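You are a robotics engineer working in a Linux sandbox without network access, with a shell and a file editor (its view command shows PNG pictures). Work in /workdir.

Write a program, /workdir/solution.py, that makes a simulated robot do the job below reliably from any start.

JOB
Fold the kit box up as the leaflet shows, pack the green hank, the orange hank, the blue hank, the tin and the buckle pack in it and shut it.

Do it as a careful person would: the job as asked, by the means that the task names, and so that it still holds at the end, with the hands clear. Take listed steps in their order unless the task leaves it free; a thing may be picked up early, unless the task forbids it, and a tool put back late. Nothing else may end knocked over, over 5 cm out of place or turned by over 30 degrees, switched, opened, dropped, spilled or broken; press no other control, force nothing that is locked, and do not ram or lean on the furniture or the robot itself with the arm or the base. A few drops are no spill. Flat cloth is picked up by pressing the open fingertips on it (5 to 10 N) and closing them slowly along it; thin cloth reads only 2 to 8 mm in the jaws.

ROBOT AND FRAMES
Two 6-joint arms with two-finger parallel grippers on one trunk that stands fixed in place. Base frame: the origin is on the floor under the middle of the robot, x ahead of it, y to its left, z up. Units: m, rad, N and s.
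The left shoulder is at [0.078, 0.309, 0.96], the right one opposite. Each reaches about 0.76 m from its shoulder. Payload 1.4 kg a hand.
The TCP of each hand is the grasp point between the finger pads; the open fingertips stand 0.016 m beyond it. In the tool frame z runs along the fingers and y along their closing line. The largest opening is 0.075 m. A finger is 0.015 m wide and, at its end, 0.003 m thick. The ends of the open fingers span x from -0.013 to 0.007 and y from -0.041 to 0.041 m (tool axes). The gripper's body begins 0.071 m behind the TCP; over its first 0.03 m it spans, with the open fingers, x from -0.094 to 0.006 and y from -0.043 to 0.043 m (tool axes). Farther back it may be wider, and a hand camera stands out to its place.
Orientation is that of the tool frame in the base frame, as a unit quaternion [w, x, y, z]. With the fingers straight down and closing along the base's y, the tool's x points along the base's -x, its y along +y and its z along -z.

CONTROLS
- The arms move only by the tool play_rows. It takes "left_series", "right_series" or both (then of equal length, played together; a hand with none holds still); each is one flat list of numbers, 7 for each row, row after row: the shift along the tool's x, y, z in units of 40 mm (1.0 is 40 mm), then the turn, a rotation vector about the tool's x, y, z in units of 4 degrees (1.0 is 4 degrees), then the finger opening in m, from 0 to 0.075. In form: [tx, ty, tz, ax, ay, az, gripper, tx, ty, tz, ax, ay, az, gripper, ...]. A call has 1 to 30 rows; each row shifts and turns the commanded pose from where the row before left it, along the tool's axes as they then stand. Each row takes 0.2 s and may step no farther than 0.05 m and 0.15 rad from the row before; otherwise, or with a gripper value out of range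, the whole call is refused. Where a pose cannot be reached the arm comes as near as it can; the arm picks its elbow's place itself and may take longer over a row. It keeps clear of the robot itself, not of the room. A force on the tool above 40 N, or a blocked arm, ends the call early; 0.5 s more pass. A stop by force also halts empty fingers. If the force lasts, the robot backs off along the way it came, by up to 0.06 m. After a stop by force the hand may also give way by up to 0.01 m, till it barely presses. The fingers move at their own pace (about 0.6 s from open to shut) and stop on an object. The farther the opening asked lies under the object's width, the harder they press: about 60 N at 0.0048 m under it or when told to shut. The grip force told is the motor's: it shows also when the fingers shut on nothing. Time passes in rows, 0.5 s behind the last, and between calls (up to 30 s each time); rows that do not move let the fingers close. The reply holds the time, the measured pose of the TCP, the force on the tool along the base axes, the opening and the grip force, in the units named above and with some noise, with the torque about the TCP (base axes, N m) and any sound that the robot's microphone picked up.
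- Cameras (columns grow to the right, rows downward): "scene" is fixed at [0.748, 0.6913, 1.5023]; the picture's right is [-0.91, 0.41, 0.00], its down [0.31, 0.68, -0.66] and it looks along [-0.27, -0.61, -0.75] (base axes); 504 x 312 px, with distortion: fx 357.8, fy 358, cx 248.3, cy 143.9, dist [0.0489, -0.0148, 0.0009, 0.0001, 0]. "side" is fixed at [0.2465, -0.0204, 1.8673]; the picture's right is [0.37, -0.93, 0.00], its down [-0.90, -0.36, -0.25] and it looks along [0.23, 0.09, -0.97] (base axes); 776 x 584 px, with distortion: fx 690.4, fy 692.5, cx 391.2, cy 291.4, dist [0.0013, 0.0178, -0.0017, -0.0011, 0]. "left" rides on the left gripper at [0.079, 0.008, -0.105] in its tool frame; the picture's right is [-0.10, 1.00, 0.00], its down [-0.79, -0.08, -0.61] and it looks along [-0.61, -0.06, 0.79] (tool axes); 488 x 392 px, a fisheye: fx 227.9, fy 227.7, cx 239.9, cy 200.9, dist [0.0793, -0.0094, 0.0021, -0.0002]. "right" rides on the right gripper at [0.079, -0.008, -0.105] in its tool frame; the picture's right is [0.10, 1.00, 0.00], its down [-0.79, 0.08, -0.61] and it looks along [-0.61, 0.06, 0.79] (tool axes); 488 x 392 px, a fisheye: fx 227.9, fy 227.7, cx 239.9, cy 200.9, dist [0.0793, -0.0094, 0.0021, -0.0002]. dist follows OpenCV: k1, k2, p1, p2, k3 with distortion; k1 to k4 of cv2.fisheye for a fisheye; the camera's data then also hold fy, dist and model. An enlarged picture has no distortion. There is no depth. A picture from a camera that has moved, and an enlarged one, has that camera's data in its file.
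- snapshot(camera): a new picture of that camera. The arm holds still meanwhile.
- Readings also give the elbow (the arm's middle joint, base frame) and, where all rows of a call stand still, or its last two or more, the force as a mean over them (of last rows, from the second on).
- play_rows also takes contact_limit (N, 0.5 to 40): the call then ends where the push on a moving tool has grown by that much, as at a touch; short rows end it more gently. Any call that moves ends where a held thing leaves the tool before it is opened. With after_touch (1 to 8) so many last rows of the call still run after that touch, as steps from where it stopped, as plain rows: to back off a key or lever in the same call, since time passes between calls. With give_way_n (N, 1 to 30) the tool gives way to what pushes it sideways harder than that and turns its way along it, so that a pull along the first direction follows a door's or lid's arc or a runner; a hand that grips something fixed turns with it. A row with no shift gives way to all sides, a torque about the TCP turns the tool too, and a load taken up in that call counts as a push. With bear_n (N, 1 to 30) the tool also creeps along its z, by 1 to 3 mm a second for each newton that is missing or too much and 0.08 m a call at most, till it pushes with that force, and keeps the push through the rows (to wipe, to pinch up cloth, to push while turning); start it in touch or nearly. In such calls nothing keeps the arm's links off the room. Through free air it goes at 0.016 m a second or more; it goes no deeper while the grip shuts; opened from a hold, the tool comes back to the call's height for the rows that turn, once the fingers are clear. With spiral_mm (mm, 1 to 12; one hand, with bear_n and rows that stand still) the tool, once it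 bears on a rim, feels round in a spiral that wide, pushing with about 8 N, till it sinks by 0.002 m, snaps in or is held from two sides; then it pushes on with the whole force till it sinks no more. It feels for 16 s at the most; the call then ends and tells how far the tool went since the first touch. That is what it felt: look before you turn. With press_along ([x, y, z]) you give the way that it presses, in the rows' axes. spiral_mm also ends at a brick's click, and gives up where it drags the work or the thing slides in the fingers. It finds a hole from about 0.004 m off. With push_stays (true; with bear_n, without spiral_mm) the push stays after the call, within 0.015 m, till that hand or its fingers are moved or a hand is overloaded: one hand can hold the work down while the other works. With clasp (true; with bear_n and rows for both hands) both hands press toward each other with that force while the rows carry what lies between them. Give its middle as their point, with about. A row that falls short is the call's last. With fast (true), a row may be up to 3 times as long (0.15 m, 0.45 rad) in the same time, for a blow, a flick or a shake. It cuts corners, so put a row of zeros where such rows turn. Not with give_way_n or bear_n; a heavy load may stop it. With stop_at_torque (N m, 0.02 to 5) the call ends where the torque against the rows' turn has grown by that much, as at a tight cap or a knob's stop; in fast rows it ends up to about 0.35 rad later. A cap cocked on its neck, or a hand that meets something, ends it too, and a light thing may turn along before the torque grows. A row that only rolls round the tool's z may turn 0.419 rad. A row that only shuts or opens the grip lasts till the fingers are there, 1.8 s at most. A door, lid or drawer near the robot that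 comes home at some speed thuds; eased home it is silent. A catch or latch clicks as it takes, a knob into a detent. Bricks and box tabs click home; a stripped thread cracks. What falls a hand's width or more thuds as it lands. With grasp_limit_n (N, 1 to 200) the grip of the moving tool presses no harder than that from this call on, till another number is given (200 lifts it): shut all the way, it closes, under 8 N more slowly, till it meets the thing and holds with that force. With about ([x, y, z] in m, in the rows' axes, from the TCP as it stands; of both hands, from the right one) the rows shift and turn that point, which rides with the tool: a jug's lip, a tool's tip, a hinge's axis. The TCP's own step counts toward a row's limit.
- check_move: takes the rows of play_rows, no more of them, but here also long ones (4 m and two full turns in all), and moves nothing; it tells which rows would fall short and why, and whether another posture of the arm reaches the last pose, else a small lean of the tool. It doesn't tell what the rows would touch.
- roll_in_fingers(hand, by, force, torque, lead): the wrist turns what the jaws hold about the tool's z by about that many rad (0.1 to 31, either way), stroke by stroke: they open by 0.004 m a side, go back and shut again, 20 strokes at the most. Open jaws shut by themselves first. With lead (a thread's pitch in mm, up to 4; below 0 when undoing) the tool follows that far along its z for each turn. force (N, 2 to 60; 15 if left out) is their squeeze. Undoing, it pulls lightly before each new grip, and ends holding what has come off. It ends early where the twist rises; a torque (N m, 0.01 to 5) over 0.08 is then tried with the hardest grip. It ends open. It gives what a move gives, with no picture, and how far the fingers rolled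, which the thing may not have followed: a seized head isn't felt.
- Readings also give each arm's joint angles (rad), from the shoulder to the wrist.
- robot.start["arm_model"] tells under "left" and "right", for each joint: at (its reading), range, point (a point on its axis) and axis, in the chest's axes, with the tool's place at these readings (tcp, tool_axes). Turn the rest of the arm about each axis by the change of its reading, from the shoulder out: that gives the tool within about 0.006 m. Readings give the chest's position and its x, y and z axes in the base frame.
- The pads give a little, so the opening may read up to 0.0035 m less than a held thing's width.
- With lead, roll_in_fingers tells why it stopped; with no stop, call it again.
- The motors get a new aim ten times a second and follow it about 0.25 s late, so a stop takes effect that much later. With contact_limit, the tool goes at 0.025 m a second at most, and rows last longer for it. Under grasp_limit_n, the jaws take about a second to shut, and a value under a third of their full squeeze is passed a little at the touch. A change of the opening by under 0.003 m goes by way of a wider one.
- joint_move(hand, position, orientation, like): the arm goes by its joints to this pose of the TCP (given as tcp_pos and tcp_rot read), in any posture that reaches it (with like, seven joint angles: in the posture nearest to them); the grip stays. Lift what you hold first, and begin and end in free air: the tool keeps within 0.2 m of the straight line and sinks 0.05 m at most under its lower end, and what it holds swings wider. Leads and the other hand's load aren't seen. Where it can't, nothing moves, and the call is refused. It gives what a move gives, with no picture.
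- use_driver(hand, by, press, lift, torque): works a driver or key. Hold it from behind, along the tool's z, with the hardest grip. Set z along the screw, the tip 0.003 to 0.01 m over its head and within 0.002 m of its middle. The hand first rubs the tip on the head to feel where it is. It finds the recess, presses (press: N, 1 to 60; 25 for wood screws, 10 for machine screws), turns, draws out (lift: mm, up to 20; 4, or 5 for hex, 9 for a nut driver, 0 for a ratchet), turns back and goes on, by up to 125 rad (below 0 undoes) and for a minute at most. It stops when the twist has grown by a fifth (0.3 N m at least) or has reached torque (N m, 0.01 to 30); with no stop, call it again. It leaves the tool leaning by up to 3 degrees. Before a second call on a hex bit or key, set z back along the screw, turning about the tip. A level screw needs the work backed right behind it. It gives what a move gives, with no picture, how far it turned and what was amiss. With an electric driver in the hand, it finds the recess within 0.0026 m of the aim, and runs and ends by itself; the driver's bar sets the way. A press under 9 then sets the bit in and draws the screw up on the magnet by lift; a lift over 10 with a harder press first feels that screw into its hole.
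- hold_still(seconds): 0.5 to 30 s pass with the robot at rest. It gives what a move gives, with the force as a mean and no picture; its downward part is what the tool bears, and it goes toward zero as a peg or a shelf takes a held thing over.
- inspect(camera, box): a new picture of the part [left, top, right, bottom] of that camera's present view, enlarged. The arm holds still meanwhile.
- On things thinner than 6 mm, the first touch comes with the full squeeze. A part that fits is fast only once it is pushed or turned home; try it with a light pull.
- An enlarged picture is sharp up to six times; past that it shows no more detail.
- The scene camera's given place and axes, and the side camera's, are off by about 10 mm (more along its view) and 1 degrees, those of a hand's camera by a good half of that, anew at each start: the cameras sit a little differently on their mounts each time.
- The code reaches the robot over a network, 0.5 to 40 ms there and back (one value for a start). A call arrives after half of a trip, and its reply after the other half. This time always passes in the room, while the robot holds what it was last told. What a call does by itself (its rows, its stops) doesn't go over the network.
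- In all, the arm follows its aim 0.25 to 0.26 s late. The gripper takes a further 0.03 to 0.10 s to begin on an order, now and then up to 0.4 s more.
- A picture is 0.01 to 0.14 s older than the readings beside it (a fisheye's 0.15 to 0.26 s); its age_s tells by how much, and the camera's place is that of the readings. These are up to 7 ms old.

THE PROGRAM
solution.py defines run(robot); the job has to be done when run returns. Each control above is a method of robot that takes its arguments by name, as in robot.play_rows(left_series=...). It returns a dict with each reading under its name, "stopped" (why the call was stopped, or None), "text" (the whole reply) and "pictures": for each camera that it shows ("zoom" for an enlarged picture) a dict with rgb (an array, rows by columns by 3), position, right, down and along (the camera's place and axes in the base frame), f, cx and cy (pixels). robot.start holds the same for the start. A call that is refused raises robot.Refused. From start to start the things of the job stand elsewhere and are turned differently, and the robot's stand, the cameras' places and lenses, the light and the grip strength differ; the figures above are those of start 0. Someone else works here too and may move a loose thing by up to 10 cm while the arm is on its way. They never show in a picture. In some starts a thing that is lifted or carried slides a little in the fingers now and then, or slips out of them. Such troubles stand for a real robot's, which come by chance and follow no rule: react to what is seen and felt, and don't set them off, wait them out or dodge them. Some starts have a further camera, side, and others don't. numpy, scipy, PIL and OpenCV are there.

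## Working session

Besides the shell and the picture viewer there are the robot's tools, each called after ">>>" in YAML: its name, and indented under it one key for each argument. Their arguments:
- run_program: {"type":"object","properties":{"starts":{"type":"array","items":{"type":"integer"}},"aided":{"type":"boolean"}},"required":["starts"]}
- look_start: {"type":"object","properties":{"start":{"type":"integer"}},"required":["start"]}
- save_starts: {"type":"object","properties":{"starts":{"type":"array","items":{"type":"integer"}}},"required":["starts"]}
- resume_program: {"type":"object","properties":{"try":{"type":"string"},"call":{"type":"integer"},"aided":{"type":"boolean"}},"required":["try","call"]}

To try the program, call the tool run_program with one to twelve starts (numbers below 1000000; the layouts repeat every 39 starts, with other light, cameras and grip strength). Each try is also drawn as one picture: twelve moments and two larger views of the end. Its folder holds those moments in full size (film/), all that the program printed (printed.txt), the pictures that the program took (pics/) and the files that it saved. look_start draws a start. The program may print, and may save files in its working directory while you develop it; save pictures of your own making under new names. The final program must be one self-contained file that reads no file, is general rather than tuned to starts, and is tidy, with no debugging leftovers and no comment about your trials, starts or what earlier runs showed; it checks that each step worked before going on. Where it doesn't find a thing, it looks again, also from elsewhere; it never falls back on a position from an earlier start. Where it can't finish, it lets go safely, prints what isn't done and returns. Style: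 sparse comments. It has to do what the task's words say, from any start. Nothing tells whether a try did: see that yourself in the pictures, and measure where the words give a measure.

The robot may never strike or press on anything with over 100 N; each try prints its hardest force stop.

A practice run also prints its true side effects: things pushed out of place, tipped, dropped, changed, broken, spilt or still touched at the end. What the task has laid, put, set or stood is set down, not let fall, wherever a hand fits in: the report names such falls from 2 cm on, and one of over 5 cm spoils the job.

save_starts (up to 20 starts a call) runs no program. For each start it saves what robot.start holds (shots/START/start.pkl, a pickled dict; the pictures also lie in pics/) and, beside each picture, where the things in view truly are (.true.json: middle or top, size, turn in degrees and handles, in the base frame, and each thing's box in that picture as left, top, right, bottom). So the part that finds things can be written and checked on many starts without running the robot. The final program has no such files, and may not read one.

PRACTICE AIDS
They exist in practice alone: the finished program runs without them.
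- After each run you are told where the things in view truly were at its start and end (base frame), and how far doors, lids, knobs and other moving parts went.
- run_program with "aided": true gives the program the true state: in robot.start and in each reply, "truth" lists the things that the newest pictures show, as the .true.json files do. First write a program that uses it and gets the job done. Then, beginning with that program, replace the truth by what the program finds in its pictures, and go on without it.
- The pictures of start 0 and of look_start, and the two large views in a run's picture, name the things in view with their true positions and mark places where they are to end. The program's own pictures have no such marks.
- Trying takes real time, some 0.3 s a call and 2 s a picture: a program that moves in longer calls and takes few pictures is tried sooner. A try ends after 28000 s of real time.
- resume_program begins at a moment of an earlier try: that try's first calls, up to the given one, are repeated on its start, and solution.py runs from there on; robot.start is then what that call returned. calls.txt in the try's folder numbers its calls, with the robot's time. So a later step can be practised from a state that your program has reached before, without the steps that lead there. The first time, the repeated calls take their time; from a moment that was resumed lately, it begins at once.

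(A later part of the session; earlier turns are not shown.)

```bash
cd /workdir; cat src/d_rig.py
```

```text
# An aim for a hand: the TCP's true pose, the opening, and the force and torque that the tool is to exert.
Key = namedtuple("Key", "p R width push", defaults=(None, np.zeros(6)))
STIFFNESS = np.array([80, 80, 80, 10, 10, 10.0])
FRICTION_LAG = np.array([0.005, 0.014, 0.009, 0.006, 0.008, 0.008])
DOWN = axes(-EZ, EY)
TABLE_TOP = (np.eye(3), EZ * (TABLE - 0.5), np.array([2, 2, 0.5]))
TRUNK = [(np.eye(3), np.array([0, 0, 0.86]), np.array([0.158, 0.45, 0.06]))]
TRUNK += [(np.eye(3), np.array([0.06, y, 1]), np.array([0.075, 0.06, 0.12])) for y in (-0.3, 0.3)]
TRUNK += [(np.eye(3), np.array([0, 0, 0.96]), np.array([0.158, 0.18, 0.05]))]
FOREARM, FINGERS = 7, 6


def other(hand):
    return HANDS[hand == "left"]


def raised(key, height):
    return Key(key.p + EZ * height, key.R, key.width)


def led(lead, step):
    """The lead that overcomes the joints' friction after a step."""
    return np.clip(lead + 3 * step, -FRICTION_LAG, FRICTION_LAG)


def between(a, b, step=0.06):
    return np.linspace(a, b, int(abs(b - a).max() / step) + 2)


def sphere_gap(ours, theirs):
    """The least gap between two sets of spheres, at any of their poses."""
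    (a, r), (b, s) = ours, theirs
    return (cdist(a.reshape(-1, 3), b.reshape(-1, 3)) - np.tile(r, len(a))[:, None] - np.tile(s, len(b))).min()


class Rig:
    """Moves the arms along joint paths, leading the soft joints by their friction and by the force wanted."""

    def __init__(self, robot):
        self.robot = robot
        chest = np.array(robot.start["chest position"])
        self.arms = {h: Arm(robot.start["arm_model"][h], chest) for h in HANDS}
        self.world = World(self.arms)
        self.q, self.furniture, self.loose, self.astray, self.laden = {}, [], {}, set(), set()
        self.clicked = False
        self.note(robot.start)
        self.aim = dict(self.q)
        self.lead, self.bend, self.push = ({h: np.zeros(6) for h in HANDS} for _ in range(3))
        self.width = {h: min(OPEN, robot.start[h + "_width"]) for h in HANDS}

    def note(self, reply):
        self.reply = reply
        self.clicked |= any(line.startswith("heard") and "click" in line for line in reply.get("text", "").split("\n"))
        for h in HANDS:
            R = Rotation.from_quat(np.roll(reply[h + "_tcp_rot"], -1)).as_matrix()
            self.q[h] = self.arms[h].refine(reply[h + "_tcp_pos"], R, np.array(reply[h + "_joint angles"])[JOINTS])

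    def pose(self, hand):
        return self.world.tool(hand, self.q[hand])

    def tip(self, hand):
        p, R = self.pose(hand)
        return p + R[:, 2] * TIP

    def opening(self, hand):
        return self.reply[hand + "_width"]

    def view(self, hand):
        picture = self.robot.snapshot(camera=hand)["pictures"][hand]
        p, R = self.arms[hand].fk(self.q[hand])
        far = other(hand)
        centres, radii = self.arms[far].spheres(self.q[far] + self.world.errors(far)[:6], self.opening(far))
        held = self.tip(hand) + np.outer((-0.025, 0, 0.025)[:3 * (hand in self.laden)], R[:, 0]) - R[:, 2] * 0.01
        return {**picture, "hand": hand, "q": self.q[hand], "mount": R.T @ (picture["position"] - p),
                "arm": (np.vstack([centres[0], held]), np.r_[radii + 0.006, [0.028] * len(held)]),
                "opening": self.opening(hand),
                "axes": R.T @ np.c_[picture["right"], picture["down"], picture["along"]]}

    def sent(self, hand):
        return self.aim[hand] + self.lead[hand] + self.bend[hand]

    def bending(self, hand, q, push):
        return self.arms[hand].jacobian(q)[2].T @ push / STIFFNESS if push.any() else np.zeros(6)

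    def series(self, hand, Q, widths):
        poses = [self.arms[hand].fk(q) for q in Q]
        return np.array([[*(R.T @ (b - a) / 0.04), *(logm(R.T @ B) / rad(4)), np.clip(w, 0, OPEN)]
                         for (a, R), (b, B), w in zip(poses, poses[1:], widths)]).round(5)

    def send(self, sent, widths, **options):
        """Plays the steps between these joint aims, split where they are too long for a row."""
        scale = 3 if options.get("fast") else 1
        while len(next(iter(widths.values()))):
            rows = {h: self.series(h, sent[h][:31], widths[h]) for h in sent}
            long = np.flatnonzero(np.any([(norm(r[:, :3], axis=1) > 1.24 * scale) |
                                          (norm(r[:, 3:6], axis=1) > 2.13 * scale) for r in rows.values()], 0))
            if len(long):
                sent = {h: np.insert(Q, long + 1, (Q[long] + Q[long + 1]) / 2, 0) for h, Q in sent.items()}
                widths = {h: np.insert(w, long, w[long]) for h, w in widths.items()}
                continue
            try:
                self.note(self.robot.play_rows(**{h + "_series": r.ravel().tolist() for h, r in rows.items()}, **options))
            except self.robot.Refused as refusal:
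                self.halt(rows, Stopped(refusal))
            if self.reply["stopped"]:
                self.halt(HANDS, Stopped(self.reply["stopped"]))
            if "short" in self.reply["text"]:
                self.halt(rows, Short("an arm fell short of its aim"))
            sent, widths = {h: Q[30:] for h, Q in sent.items()}, {h: w[30:] for h, w in widths.items()}

    def halt(self, hands, why):
        log("WHY", [l for l in self.reply["text"].split("\n") if not l.startswith(("left", "right", "chest", "t:")) or "short" in l])
        for h in hands:
            self.aim[h] = self.q[h]
            self.lead[h], self.bend[h], self.push[h] = np.zeros((3, 6))
            self.astray.add(h)
        raise why

    def miss(self, hand):
        """How far the tool stands from its aim."""
        return norm(self.arms[hand].fk(self.aim[hand])[0] - self.arms[hand].fk(self.q[hand])[0])

    def realign(self, hand):
        """After a stop the arm's command is unknown; a joint move in free air sets it anew."""
        p, R = self.arms[hand].fk(self.sent(hand))
        with suppress(self.robot.Refused):
            self.note(self.robot.joint_move(hand=hand, position=p.tolist(), like=np.insert(self.q[hand], 2, 0).tolist(),
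                                            orientation=np.roll(Rotation.from_matrix(R).as_quat(), 1).tolist()))
            self.astray.discard(hand)

    def play(self, paths, **options):
        """Plays each hand's rows of joint angles, opening and push."""
        count = max(map(len, paths.values()))
        sent, widths = {}, {}
        for h, path in paths.items():
            path = path + path[-1:] * (count - len(path))
            sent[h], widths[h] = [self.sent(h)], np.array([row[1] for row in path], float)
            for q, self.width[h], self.push[h] in path:
                self.lead[h] = led(self.lead[h], q - self.aim[h])
                self.aim[h], self.bend[h] = q, self.bending(h, q, self.push[h])
                sent[h].append(self.sent(h))
        self.send({h: np.array(Q) for h, Q in sent.items()}, widths, **options)

    def line(self, hand, keys, speed=0.12, spin=0.5):
        """Rows along straight pieces through the keys."""
        q, width, push, rows = self.aim[hand], self.width[hand], self.push[hand], []
        p, R = self.world.tool(hand, q)
        for key in keys:
            twist, before, after = logm(key.R @ R.T), width, width if key.width is None else key.width
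            seconds = max(norm(key.p - p) / speed, norm(twist) / spin, norm(key.push - push) / 25)
            n = max(1, round(seconds / 0.2 + 0.3))
            for s in np.arange(1, n + 1) / n:
                q = self.world.readings(hand, p + (key.p - p) * s, expm(twist * s) @ R, q)
                wanted = before + (after - before) * s
                if s == 1 or min(abs(wanted - width), abs(wanted - after)) > 0.0032:
                    width = wanted
                rows.append((q, width, push + (key.push - push) * s))
            p, R, push = key.p, key.R, key.push
        return rows

    def steps(self, hand, keys):
        """One row for each key."""
        q, rows = self.aim[hand], []
        for key in keys:
            q = self.world.readings(hand, key.p, key.R, q)
            rows.append((q, key.width, key.push))
        return rows

    def move(self, hand, keys, speed=0.12, spin=0.5, rest=0, **options):
        rows = self.line(hand, keys, speed, spin)
        self.play({hand: rows + rows[-1:] * rest}, **options)

    def let_go(self, hand):
        """Eases a hand's push and lifts it straight up."""
        here = Key(*self.world.tool(hand, self.aim[hand]))
        self.move(hand, [here, raised(here, 0.07)], 0.2, rest=2)

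    def settle(self, hand, tolerance=0.0015):
        """Trims the lead until the arm, in free air, stands at its aim."""
        for _ in range(2):
            if self.miss(hand) < tolerance:
                return
            before, miss, lead = self.sent(hand), self.aim[hand] - self.q[hand], self.lead[hand]
            trimmed = np.where(miss * lead > 0, lead + 0.8 * miss, np.sign(miss) * FRICTION_LAG * 0.8)
            self.lead[hand] = np.where(abs(miss) < 0.0012, lead, trimmed).clip(-2 * FRICTION_LAG, 2 * FRICTION_LAG)
            self.send({hand: np.array([before, self.sent(hand)])}, {hand: np.array([self.width[hand]])})

    def obstacles(self):
        return [TABLE_TOP, *self.furniture, *self.loose.values()]

    def clearance(self, hand, Q, width, blocks):
        centres, radii = self.arms[hand].spheres(Q + self.world.errors(hand)[:6], width, hand in self.laden)
        return np.c_[each_gap(blocks, centres, radii), gaps(TRUNK, centres[:, FOREARM:], radii[FOREARM:]) + 0.015]

    def apart(self, left, right, widths=(OPEN, OPEN)):
        """The gap between the arms at each pair of joint angles."""
        (a, r), (b, s) = self.arms["left"].spheres(left, widths[0]), self.arms["right"].spheres(right, widths[1])
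        return (norm(a[:, :, None] - b[:, None], axis=3) - r[:, None] - s).min((1, 2))

    def solve(self, hand, key):
        q = self.arms[hand].ik(key.p, key.R)[0][0] - self.world.errors(hand)[:6]
        return self.world.readings(hand, key.p, key.R, q)

    def parked(self, hand):
        side = 1 if hand == "left" else -1
        return Key(np.array([0.33, side * 0.32, TABLE + 0.23]), turn(EY, -15) @ DOWN)

    def lifted(self, hand, q):
        """The postures in reach that hold the hand higher."""
        p, R = self.arms[hand].fk(q)
        shifts = [EZ * z - R[:, 2] * z / 2 for z in (0.03, 0.06, 0.1)] + [EZ * 0.02 - R[:, 2] * 0.1]
        Q, room = self.arms[hand].ik(p + shifts, [R] * 4)
        return list(Q[room > 0.02])

    def route(self, hand, goal, width, alone):
        """The shortest clear way to these joint angles, as a chain of postures."""
        start, blocks, far = self.aim[hand], self.obstacles() + slabs(self.world.places()), other(hand)

        def lifted(q):
            return [[]] + [[above] for above in self.lifted(hand, q)]

        def cost(chain):
            return sum(abs(b - a).max() + 0.1 for a, b in zip(chain, chain[1:]))

        def clearance(Q):
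            gap, poses = self.clearance(hand, Q, width, blocks), {hand: Q, far: self.aim[far]}
            return np.c_[gap, self.apart(poses["left"], poses["right"], (width, width))] if alone else gap

        park = self.solve(hand, self.parked(hand))
        middles = [[], [(start + goal) / 4 + park / 2], [np.r_[park[:5], (start[5] + goal[5]) / 2]], [park]]
        chains = [[start, *a, *m, *b, goal] for a in lifted(start) for m in middles for b in lifted(goal)]
        ends = clearance(np.array([start, goal]))
        best = -1, None
        for chain in sorted(chains, key=cost):
            Q = np.vstack([between(a, b) for a, b in zip(chain, chain[1:])])
            kept = (ends - 0.003 + 0.05 * abs(Q[:, None] - [start, goal]).max(2)[..., None]).min(1)
            slack = (clearance(Q) - np.minimum(kept, kept.min(1, keepdims=True).clip(0.014, 0.035))).min()
            if slack >= 0:
                return chain
            best = max(best, (slack, chain), key=lambda pair: pair[0])
        if best[0] < -0.02:
            raise Trouble(f"no clear way for the {hand} hand")
        return best[1]

    def pace(self, hand, chain, speed):
        rows = []
        for a, b in zip(chain, chain[1:]):
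            steps = self.series(hand, np.linspace(a, b, 9), np.zeros(8))
            n = max(norm(steps[:, :3], axis=1).max(), norm(steps[:, 3:6], axis=1).max() / 2) * 8 / speed
            rows += list(np.linspace(a, b, int(n) + 2)[1:])
        return rows

    def in_reach(self, timed, skip=0):
        """Whether the robot, which keeps clear of itself, would follow these joint paths, apart from their first rows."""
        rows = {}
        for h, Q in timed.items():
            leads = list(itertools.accumulate(np.diff([self.aim[h], *Q], axis=0), led, initial=self.lead[h]))
            picks = np.linspace(0, len(Q) - 1, min(len(Q), 30)).round().astype(int)
            sent = np.vstack([self.sent(h), (Q + leads[1:])[picks]])
            rows[h + "_series"] = self.series(h, sent, [self.width[h]] * 30).ravel().tolist()
        try:
            text = self.robot.check_move(**rows)["text"]
        except self.robot.Refused:
            return True
        if "short" in text: log("check", skip, text[:300])
        return all(int(row) <= skip for row in re.findall(r"short: row (?:\d+, )*(\d+)", text))

    def allows(self, hand, keys):
        """Whether the robot would follow these keys, coming from the parking places."""
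        timed = {h: list(np.linspace(self.aim[h], self.solve(h, self.parked(h)), 4)[1:]) for h in HANDS}
        Q = [q + self.bending(hand, q, key.push) for key in keys for q in [self.solve(hand, key)]]
        timed[hand] += [*np.linspace(timed[hand][-1], [Q[0], *self.lifted(hand, Q[0])][-1], 4)[1:], *Q]
        timed[other(hand)] += timed[other(hand)][-1:] * (3 + len(Q))
        return self.in_reach({h: np.array(way) for h, way in timed.items()}, 6)

    def vet(self, hand, keys):
        """Makes sure, before anything is touched, that the robot will follow these keys."""
        Q = [q + self.bending(hand, q, push) for q, _, push in self.steps(hand, keys)]
        if not self.in_reach({hand: np.array(Q)}):
            raise Barred("the robot is in its own way")

    def travel(self, goals, speed, checked=True):
        """Takes the hands to these keys, together or one behind the other; tells whether there was a way."""
        for h in sorted(self.astray & set(goals)):
            self.realign(h)
        widths = {h: self.width[h] if h not in goals or goals[h].width is None else goals[h].width for h in HANDS}
        ways = {h: [self.aim[h]] for h in HANDS}
        for h, key in goals.items():
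            chain = self.route(h, self.solve(h, key), max(widths[h], self.width[h]), len(goals) == 1)
            ways[h] = self.pace(h, chain, speed)
        for wait, first in [(0, "left"), *itertools.product((3, 6, 12, 30) * (len(goals) - 1), HANDS)]:
            late = other(first)
            timed = {first: ways[first], late: [self.aim[late]] * min(wait, len(ways[first])) + ways[late]}
            count = max(map(len, timed.values()))
            timed = {h: np.array(Q + Q[-1:] * (count + 2 - len(Q))) for h, Q in timed.items()}
            gap = self.apart(*(timed[h] + self.bend[h] for h in HANDS), [widths[h] for h in HANDS])
            clear = len(goals) == 1 or gap.min() > min(0.02, gap[0] - 0.004, gap[-1] - 0.004)
            if clear and (not checked or self.in_reach({h: timed[h] for h in goals})):
                paths = {h: [(q, widths[h], np.zeros(6)) for q in timed[h]] for h in goals}
                try:
                    self.play(paths, fast=speed > 1, **({} if self.laden else {"grasp_limit_n": 200}))
                except Short:
                    return False
                for h in goals:
                    if self.miss(h) > 0.014:
                        self.realign(h)
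                return True
        return False

    def go(self, goals, speed=1.6):
        """Takes the hands through free air to these keys, if need be by way of their parking places."""
        for h in goals:
            if self.push[h].any():
                self.let_go(h)
        if self.travel(goals, speed):
            return
        log("detour", list(goals))
        waiting = list(goals)
        for checked in (True, True, False):
            waiting = [h for h in waiting if not self.travel({h: self.parked(h)}, speed, checked)]
        if not self.travel(goals, speed):
            raise Barred("the robot is in its own way")

    def rate(self, hand, keys, blocks, beside=None):
        """The true and the sent joint angles for these keys, and their margin to limits and obstacles (1 is ample)."""
        arm, e = self.arms[hand], self.world.errors(hand)
        true, room = arm.ik([k.p - e[10:13] for k in keys], [k.R for k in keys])
        if room.min() < -0.05:
            return None, room.min() - 1
        bend = np.array([self.bending(hand, q, k.push) for q, k in zip(true, keys)])
        sent = true - e[:6] + bend
        room = min(room.min() + 0.05, (sent - arm.limits[:, 0]).min(), (arm.limits[:, 1] - sent).min())
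        width = max(k.width or 0 for k in keys)
        centres, radii = arm.spheres(true, width)
        gap = min(gaps(blocks, centres[:, :-FINGERS - 2], radii[:-FINGERS - 2]).min(),
                  gaps(self.furniture, centres, radii).min())
        Q = np.stack([true, sent])
        centres, radii = arm.spheres(Q, width)
        gap = min(gap, gaps(TRUNK, centres[:, FOREARM:], radii[FOREARM:]).min() - 0.007)
        for mine, theirs in zip(Q, () if beside is None else beside):
            order = 1 if hand == "left" else -1
            gap = min(gap, self.apart(*(mine, theirs)[::order], (min(width, 0.05), 0)[::order]).min() - 0.012)
        return Q, min((room - 0.04) / 0.2, gap / 0.02, 1)
```

```bash
cd /workdir; sed -n 1,420p src/f_fold.py
```

```text
# A way to do something: its cost, the hand, a function that gives its keys, and the stroke it belongs to.
Plan = namedtuple("Plan", "cost hand keys stroke", defaults=(None,))
# For each wall that lies flat at first: its height, and the middle and half length of its straight edge (mm).
WALLS = {"side": (53, 0, 55), "wing": (45, 227, 22), "flap": (45.4, 0, 55), "top": (58.5, 0, 22), "wall": (51.6, 0, 22)}
FRONT = ("front wall", "wall top", "inner wall")
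LID = ("back wall", "lid", "flap", "left wing", "right wing")
SIDES, WINGS = ("left side", "right side"), ("left wing", "right wing")
EARS = [f"{side} {end} ear" for end in ("front", "back") for side in ("left", "right")]
HEEL = mm([-94, 0, -87])
PIN_FORCE, PIN_GRIP, HOLD_FORCE = 25, 15, 18
GRIP_FOLD, MOST_GAP = 132, 0.08


def fingertip(point, R, width=0.0, force=np.zeros(3), offset=np.zeros(3)):
    """The key that puts the middle of the fingertips, or the place that far beside it, at a point."""
    lever = R[:, 2] * TIP + offset
    return Key(point - lever, R, width, np.r_[force, np.cross(lever, force)])


def landing(key, force=2.0):
    """The last keys of a soft descent onto something firm."""
    free = [raised(key, height) for height in (0.016, 0.01, 0.005, 0)]
    return free + [free[-1]._replace(push=np.r_[0, 0, -force * share, 0, 0, 0]) for share in (0.5, 1)]


def backed(key, distance):
    return Key(key.p - key.R[:, 2] * distance, key.R, key.width)


def upright(yaw, lean=0, toward=EX):
    """A hand that points down, turned by yaw, its wrist leaning toward a direction."""
    return turn(np.cross(EZ, toward), lean) @ turn(EZ, yaw) @ DOWN


def abreast(point, R, edges, out):
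    """Shifts the shut fingers' tip along a level direction until the hand just touches one of these edges."""
    spheres = hand_spheres(0.0)
    d = (point + (spheres[:, :3] - EZ * TIP) @ R.T)[:, None] - np.array(edges)
    half = (spheres[:, 3:] - 0.002) ** 2 - d[..., 2] ** 2
    return point + out * np.where(half > 0, np.sqrt(abs(half)) - d @ out, -0.01).max()


STANCES = [(lean, upright(yaw, lean, turn(EZ, way) @ EX)) for yaw in range(0, 360, 30)
           for lean, way in [(0, 0), *itertools.product((15, 30), range(0, 360, 90))]]


def crease_frame(world, name, along):
    """A place on a flat panel's crease, the way out from it, and the height of the wall beyond."""
    (R, t), panel = world.frame(), PANELS[name]
    height, middle, half = mm(WALLS[name.split()[-1]])
    origin = panel.pivot * [1, 1, 0] + abs(panel.axis) * (middle + along * half)
    return R @ origin + t, R @ np.cross(EZ, panel.axis), height


class Stroke:
    """One finger pins the card behind a crease; the other grips the wall's edge and lifts it as the hand tilts.

    Once the wall stands steeply between the fingers, the edge slides on the pad and the closing grip folds it over.
    """

    def __init__(self, world, name, along, flip, lean, tilt):
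        self.world, self.name, self.along, self.flip, self.lean, self.tilt = world, name, along, flip, lean, tilt
        self.height, angles = crease_frame(world, name, along)[2], world.angles()
        start = angles[name] + (angles["inner wall"] if name == "wall top" else 0)
        self.first = np.interp(start, (6, 16), (-2.5, 2))
        self.reach = self.height * np.cos(rad(start)) + CARD / 2 * np.sin(rad(start))
        self.rise = self.height * np.sin(rad(start)) - CARD / 2
        self.pin = 0.003 if name == "inner wall" else np.clip(OPEN - self.reach - 0.007, 0.009, 0.04)
        self.open = min(OPEN, self.reach + self.pin + 0.012)
        self.shut = max(0.004, self.pin * np.sin(rad(GRIP_FOLD)) / np.sin(rad(GRIP_FOLD - tilt)))

    def stuck_angle(self, tilt):
        shift = self.pin * (np.sin(rad(tilt)) - np.sin(rad(self.first))) - self.reach * np.sin(rad(self.first))
        return tilt + deg(np.arcsin(min(1, (self.rise + CARD / 2 + shift) / self.height)))

    def slides(self, tilt):
        return self.stuck_angle(tilt) - tilt > 45

    def span(self, tilt):
        stuck = self.pin * np.cos(rad(tilt)) + self.height * np.cos(rad(self.stuck_angle(tilt) - tilt))
        return self.shut if self.slides(tilt) and tilt > 0.6 * self.tilt else stuck

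    def key(self, tilt, span, width=None, up=0.0, back=0.0, force=PIN_FORCE, heel=0.0):
        crease, out, _ = crease_frame(self.world, self.name, self.along)
        closing = out * np.cos(rad(tilt)) + EZ * np.sin(rad(tilt))
        tool = turn(closing, self.lean) @ axes(out * np.sin(rad(tilt)) - EZ * np.cos(rad(tilt)), closing * self.flip)
        point = crease - out * self.pin + EZ * (CARD + up) - tool[:, 2] * back
        key = fingertip(point, tool, span if width is None else width, -EZ * force, -closing * span / 2)
        share = heel * (self.rise < 0.005)
        return key._replace(push=key.push + np.r_[0, 0, 0, np.cross(closing * span * share, -EZ * force)])

    def keys(self):
        return [self.key(self.first, self.open, up=self.rise + 0.025, force=0), self.key(self.first, self.open),
                *(self.key(t, self.span(t)) for t in (self.tilt / 2, self.tilt)),
                self.key(self.tilt * 0.6, self.open, back=0.05, force=0)]


class Folder(Rig):
    def __init__(self, robot):
        super().__init__(robot)
        self.chosen, self.shunned = [], []

    def look(self, hand, view=None):
        """Brings the box's model up to date with a new picture."""
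        view = view or self.view(hand)
        matched = self.world.fit(view)
        self.seen(view, matched)
        if matched < 0.5 and self.world.overlap(view)[0] > 0.1:
            raise Lost("the box is not as expected")
        return view

    def check(self, hand):
        """A last look before a plan is carried out."""
        before = self.world.x[BOX:].copy()
        view = self.look(hand)
        if (abs(self.world.x[BOX:] - before) > [0.025, 0.025, 0.12] + [rad(17)] * len(CREASES)).any():
            raise Moved("the box is not as it seemed")
        return view

    def measure(self, hand, name, low, high):
        """Looks for a crease's angle anywhere in this range, if need be again from higher up."""
        for again in (False, True):
            if again:
                self.move(hand, [raised(Key(*self.world.tool(hand, self.aim[hand])), 0.035)], rest=2)
            view = self.view(hand)
            self.world.fit(view)
            angle, lead = self.world.gauge(view, name, np.arange(low, high, 3))
            log("gauge", name, angle, round(lead))
            if lead > 10:
                if abs(angle - self.angle(name)) > 5:
                    self.world.expect(name, angle, 3)
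                break
        self.look(hand, view)

    def angle(self, name):
        return self.world.angles()[name]

    def bent(self):
        """The angle between the front wall and the inner wall."""
        return self.angle("wall top") + self.angle("inner wall")

    def seen(self, view, matched):
        pass

    def trace(self, *_):
        pass

    def wait(self, seconds):
        self.note(self.robot.hold_still(seconds=seconds))

    @contextmanager
    def touching(self, hand):
        """Work on the card, which may shift it; after a stop the hand eases its grip and draws back."""
        entry = self.aim[hand]
        try:
            yield
        except Stopped as why:
            log("stopped", why)
            self.trace("stop", None)
            self.shunned += self.chosen
            self.withdraw(hand, [entry, *self.lifted(hand, entry)[:2]][-1])
            self.free_hands()
            self.world.loosen(0.015, 5)
        self.world.loosen(0.004, 1.2)

    def free_hands(self):
        for hand in sorted(HANDS, key=lambda h: (h not in self.astray, self.push[h].any())):
            with suppress(Trouble):
                if hand in self.astray or self.push[hand].any():
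                    self.withdraw(hand)

    def withdraw(self, hand, *on):
        q, width = self.q[hand], min(OPEN, self.opening(hand) + 0.02)
        chain = [q, *self.lifted(hand, q)[:2][-1:], *on]
        way = [q] * 4 + self.pace(hand, chain, 0.6) + chain[-1:] * 2
        self.play({hand: [(q, width, np.zeros(6)) for q in way]})
        if hand in self.astray:
            self.realign(hand)

    def at(self, x, y, z):
        """A point given in mm in the box's frame."""
        R, t = self.world.frame()
        return R @ mm([x, y, z]) + t

    def borne(self, point):
        return point[0] > self.world.table[0, 0] + 0.012

    def blocks(self, *without):
        return self.obstacles() + slabs({n: p for n, p in self.world.places().items() if n not in without})

    def ranked(self, plans, blocks, beside=None):
        """The plans that keep clear of joint limits and obstacles, best first, each with its joint angles."""
        waiting = []
        for plan in sorted(plans, key=lambda plan: plan.cost):
            while waiting and waiting[0][0].cost <= plan.cost:
                yield waiting.pop(0)
            Q, margin = self.rate(plan.hand, plan.keys(), blocks, beside)
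            if margin > 0:
                travel = abs(Q[0, 0] - self.aim[plan.hand]).max()
                failures = sum(hand == plan.hand and abs(q - Q[0, 0]).max() < 0.2 for hand, q in self.shunned)
                waiting.append((plan._replace(cost=plan.cost + 2 * (1 - margin) + 0.2 * travel + failures), Q))
                waiting.sort(key=lambda entry: entry[0].cost)
        yield from waiting

    def adopt(self, plan):
        """Asks the robot whether it would follow a plan, and notes its start, so that another is preferred if it fails."""
        self.chosen.append((plan.hand, self.solve(plan.hand, plan.keys()[0])))
        if not self.allows(plan.hand, plan.keys()):
            del self.chosen[:-1]
            raise Barred("the robot is in its own way")
        return plan

    def choose(self, plans, blocks, what, beside=None):
        for plan, _ in self.ranked(plans, blocks, beside):
            return self.adopt(plan)
        raise OutOfReach(f"no way to reach {what}")

    def lift_edge(self, name):
        plans = []
        for along, flip, lean, tilt in itertools.product((0, -1, 1), (1, -1), (0, -20, 20), (48, 41, 34, 27, 20)):
            stroke = Stroke(self.world, name, along, flip, lean, tilt)
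            wanted = 34 if name != "inner wall" and (stroke.rise < 0.005 or stroke.pin > 0.032) else 48
            cost = abs(tilt - wanted) / 12 + 0.2 * abs(along) + abs(lean) / 50
            crease, out, _ = crease_frame(self.world, name, along)
            if self.borne(crease - out * stroke.pin):
                plans += [Plan(cost, hand, stroke.keys, stroke) for hand in HANDS]
        _, hand, _, stroke = self.choose(plans, self.blocks(name), f"the {name}")
        self.go({hand: stroke.keys()[0], other(hand): self.parked(other(hand))})
        self.check(hand)
        self.vet(hand, stroke.keys())
        first, slides = stroke.first, stroke.slides(stroke.tilt)
        angle = 0.54 * (120 if slides else stroke.stuck_angle(stroke.tilt)) - 4
        back = stroke.tilt if slides else next(t for t in np.arange(first, 50) if stroke.stuck_angle(t) > angle)
        tilts = [*np.linspace(first, stroke.tilt, 5), *[stroke.tilt] * 9, *np.linspace(stroke.tilt, back, 5)[1:]]
        grip, wide = partial(stroke.key, first, stroke.span(first), 0.02, force=24), stroke.open
        with self.touching(hand):
            self.move(hand, [*landing(stroke.key(first, wide, force=0)), stroke.key(first, wide, force=24, heel=0.35),
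                             grip(heel=0.35)], rest=4, grasp_limit_n=14)
            self.trace("gripped", hand, stroke)
            if self.opening(hand) > stroke.span(first) + 0.002:
                self.move(hand, [grip(heel=0.15)], rest=3)
                self.trace("eased", hand)
            keys = [stroke.key(t, stroke.span(t), stroke.shut, force=PIN_FORCE - 4 * (i > 13)) for i, t in enumerate(tilts)]
            keys += [stroke.key(back, wide, force=force) for force in (20, 18, 10, 0)]
            self.play({hand: self.steps(hand, keys)}, grasp_limit_n=PIN_GRIP, fast=True)
            self.move(hand, [stroke.key(back, wide, back=0.035, force=0), stroke.key(15, OPEN, up=0.07, force=0)],
                      0.2, 0.7, rest=2)
        if name == "wall top":
            self.world.expect(name, 0.3 * angle, 3)
            self.world.expect("inner wall", 0.7 * angle, 10)
        else:
            self.world.expect(name, angle, 12)
        self.look(hand)
        self.trace("after", hand)

    def holds(self, spots):
        """Plans to press the card down at one of these spots (mm)."""
        def keys(spot, R):
            return [fingertip(self.at(*spot, 3), R, force=-EZ * HOLD_FORCE)]

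        return [Plan(0.15 * i + lean / 60, hand, partial(keys, spot, R))
                for i, spot in enumerate(spots) if self.borne(self.at(*spot, 0))
                for lean, R in STANCES for hand in HANDS]

    def partners(self, plans):
        """The feasible plans with their spheres; the fingers above their tips have to be clear too."""
        blocks, found = self.blocks(), []
        for plan, Q in self.ranked(plans, blocks):
            centres, radii = self.arms[plan.hand].spheres(Q, 0.0)
            if gaps(blocks, centres[:1, -8:-4], radii[-8:-4])[0] > 0.006:
                found.append((plan, (centres, radii)))
        return found

    def partner(self, hand, Q, partners):
        """The cheapest partner that keeps clear of this hand's postures, with its cost."""
        spheres, best = self.arms[hand].spheres(Q, 0.05), (np.inf, None)
        for plan, theirs in partners:
            if plan.hand != hand and plan.cost < best[0]:
                gap = sphere_gap(spheres, theirs)
                cost = plan.cost + max(0, 2 - gap / 0.015)
                if gap > 0.008 and cost < best[0]:
                    best = cost, plan
        return best

    def pair(self, plans, blocks, spots, what):
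        """The best plan for which the other hand can hold the card down, and that hold."""
        holds, best = self.partners(self.holds(spots)), (np.inf, None, None)
        for plan, Q in itertools.islice(self.ranked(plans, blocks), 40):
            if plan.cost > best[0]:
                break
            cost, hold = self.partner(plan.hand, Q, holds)
            if plan.cost + cost < best[0]:
                best = plan.cost + cost, plan, hold
        if best[1] is None:
            raise OutOfReach(f"no way to reach {what} with both hands")
        return self.adopt(best[1]), self.adopt(best[2])

    def assisted(self, plans, blocks, spots, what):
        """Takes a hand to the start of the best plan, with the other one pressing the card down."""
        for holder in (h for h in HANDS if self.push[h].any()):
            tip = self.tip(holder)
            if min(norm(self.at(*spot, 3) - tip) for spot in spots) < 0.025:
                beside = np.array([[self.aim[holder]], [self.sent(holder)]])
                for plan, _ in self.ranked([p for p in plans if p.hand != holder and p.cost < 1], blocks, beside):
                    self.go({plan.hand: self.adopt(plan).keys()[0]})
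                    self.check(plan.hand)
                    self.vet(plan.hand, plan.keys())
                    return plan
            self.let_go(holder)
        plan, hold = self.pair(plans, blocks, spots, what)
        self.go({hold.hand: raised(hold.keys()[0], 0.07), plan.hand: plan.keys()[0]})
        self.check(hold.hand)
        self.vet(plan.hand, plan.keys())
        pressed = hold.keys()[0]
        self.move(hold.hand, [*landing(pressed), pressed], 0.15)
        self.world.loosen(0.002, 0.5)
        self.check(plan.hand)
        return plan

    def overfold_keys(self, name, goal, along, R, straighten, extra=0):
        """The shut fingers push a half raised wall over, and follow it as it springs back."""
        crease, out, height = crease_frame(self.world, name, along)
        start, righting = self.angle(name), straighten * np.cross(EZ, R[:, 2])

        def key(angle, gap=0.0, radial=0.0, tangential=0.0):
            a, tool = rad(angle), expm(righting * np.clip((angle - 70) / 60, 0, 1)) @ R
            up, on = out * np.cos(a) + EZ * np.sin(a), EZ * np.cos(a) - out * np.sin(a)
            lap = min(0.017, height * np.sin(rad(min(start, 90))) - 0.003)
            beside = height * up + tool[:, 2] * lap + out * (0.008 + gap)
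            over = (height - lap + 0.002) * up - on * (0.004 + gap)
            share = np.clip((angle - 80) / 40, 0, 1)
            point = crease + EZ * CARD / 2 + beside * (1 - share) + over * share
            return fingertip(point, tool, 0.0, on * tangential - up * radial)

        first = key(start, 0.012)
        keys = [key(a, 0, np.interp(a, (15, 45, 90, 130, 160), (9, 5, 0, 0, 1)) + extra / 5,
                    np.interp(a, (15, 45, 120, 160), (2, 4, 5.5, 10)) + extra)
                for a in np.interp(range(8), (0, 3, 7), (start, max(start, 80), goal))]
        back = np.linspace(goal, max(0.56 * goal - 3, start) - 18, 4)
        last = key(back[3], 0.006)
        return [raised(first, 0.04), first, *keys, key(back[1]), key(back[2]), last, raised(last, 0.05)]

    def wall_angle(self, hand, name):
        """A wall's angle, as told by the fingertips that press on it; 0 if they are off it."""
        crease, out, height = crease_frame(self.world, name, 0)
        tip = self.tip(hand) - crease - EZ * CARD / 2
        return deg(np.arctan2(tip[2], tip @ out)) * (np.hypot(tip[2], tip @ out) < height + 0.005)

    def overfold(self, name, goal, hold, firmly=False):
        """Gives the angle that was felt; firmly, the push grows until the goal is felt."""
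        s, start, out = np.sign(PANELS[name].pivot[0]), self.angle(name), crease_frame(self.world, name, 0)[1]
        spots = [(-20 * s, 45), (-20 * s, -45), (-55 * s, 0), (0, 115)] if name in SIDES else \
            [(-20 * s, 160), (-55 * s, 200), (-20 * s, 250), (40, 160), (-40, 160)]
        plans = [Plan(lean / 25 + 0.2 * abs(along) + (1 - straighten) * 4, hand,
                      partial(self.overfold_keys, name, goal, along, R, straighten * (R[:, 2] @ out > -0.2)))
                 for hand in HANDS for lean, R in STANCES for along in (0, -1, 1) for straighten in (1, 0.5)]
        plan = self.assisted(plans, self.blocks(*riders(name)), spots, f"the {name}")
        hand, keys, felt = plan.hand, plan.keys(), 0
        log("overfold", name, goal, hand, round(plan.cost, 2), plan.keys.args[2], plan.keys.args[3][:, 2], plan.keys.args[4])
        with self.touching(hand):
            self.move(hand, keys[1:-4], 0.08, rest=1 if firmly else hold)
            if firmly:
                for extra in np.arange(1.5, 14, 1.5):
                    self.trace("push %.0f" % self.wall_angle(hand, name), hand)
                    harder = plan.keys(extra)[-5]
                    if not 0 < self.wall_angle(hand, name) < goal - 2 or self.strains(hand, harder):
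                        break
                    self.move(hand, [harder], rest=1)
                self.wait(hold / 5)
            felt = self.wall_angle(hand, name)
            self.trace("over %.0f" % felt, None)
            self.move(hand, keys[-4:], 0.1, rest=2)
        self.world.expect(name, max(0.58 * (felt or goal) - 3, start), 15 if not felt else 8 if felt > 1.2 * start else 3)
        for ear in riders(name)[1:] if firmly else ():
            self.world.expect(ear, -22, 15)
        self.look(hand)
        if not felt:
            self.measure(hand, name, 0, 115)
        self.trace("after", hand)
        return felt

    def strains(self, hand, key):
        """Whether the push of this key would bend the wrist more than the robot allows."""
        q = self.aim[hand]
        return abs(q + self.bending(hand, q, key.push) - self.q[hand])[3:].max() > rad(17)

    def twist_keys(self, name, flip, outward, sideways):
        """One finger backs the side from within, next to the crease, while the other bends the ear in."""
        (R, t), angles, panel = self.world.frame(), self.world.angles(), PANELS[name]
        s, end = np.sign(panel.outline[0])
        tilt = R @ turn(EX, -end * outward) @ turn(EY, sideways) @ R.T

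        def key(ear, gap):
            places = fold({panel.parent: min(angles[panel.parent], 83), name: ear}, R, t)
            (E, a), (F, b) = places[panel.parent], places[name]
            backing, bending = E @ mm([s * 143, end * 70, 3 + gap]) + a, F @ mm([s * 143, end * 121, -gap]) + b
            tool = axes(-tilt[:, 2], flip * (bending - backing))
            width = min(OPEN, abs(tool[:, 1] @ (bending - backing)))
            return fingertip((backing + bending) / 2, tool, width, offset=tool @ [-0.003, 0, -0.011])

        first, last = key(angles[name], 17 + abs(sideways) / 7), key(30, 15)
        return [backed(first, 0.045), first, *(key(ear, 8) for ear in (20, 45, 70)), last, backed(last, 0.04)]

    def sweep_keys(self, name, flip, outward, sideways):
        """The inner finger sweeps an ear round; then the pair pinches it against the side."""
        (R, t), angles, panel = self.world.frame(), self.world.angles(), PANELS[name]
        s, end = np.sign(panel.outline[0])

        def key(ear, side, radius, width, share, force=0):
            E, shift = fold({panel.parent: side, name: ear}, R, t)[name]
            tool = R @ turn(EX, -end * outward * share) @ turn(EY, sideways) @ axes(-EZ, flip * s * EX)
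            body = 8 * abs(np.sin(rad(ear))) + 7 * max(0, np.cos(rad(ear)))
            radius += 8 * max(0, np.cos(rad(ear))) * (flip * s * end > 0)
            point = E @ mm([s * 122, end * (78.3 + radius), -body]) + shift
            return fingertip(point, tool, width / 1000, E[:, 2] * force, -flip * tool[:, 1] * width / 2000)

        stand = np.clip(angles[panel.parent], 86, 95)
        sweep = [(50, stand + 4, 47, 62, 0.9, 2), (75, stand + 2, 47, 73, 0.7, 2.5), (100, 88, 46, 73, 0.45, 2),
```

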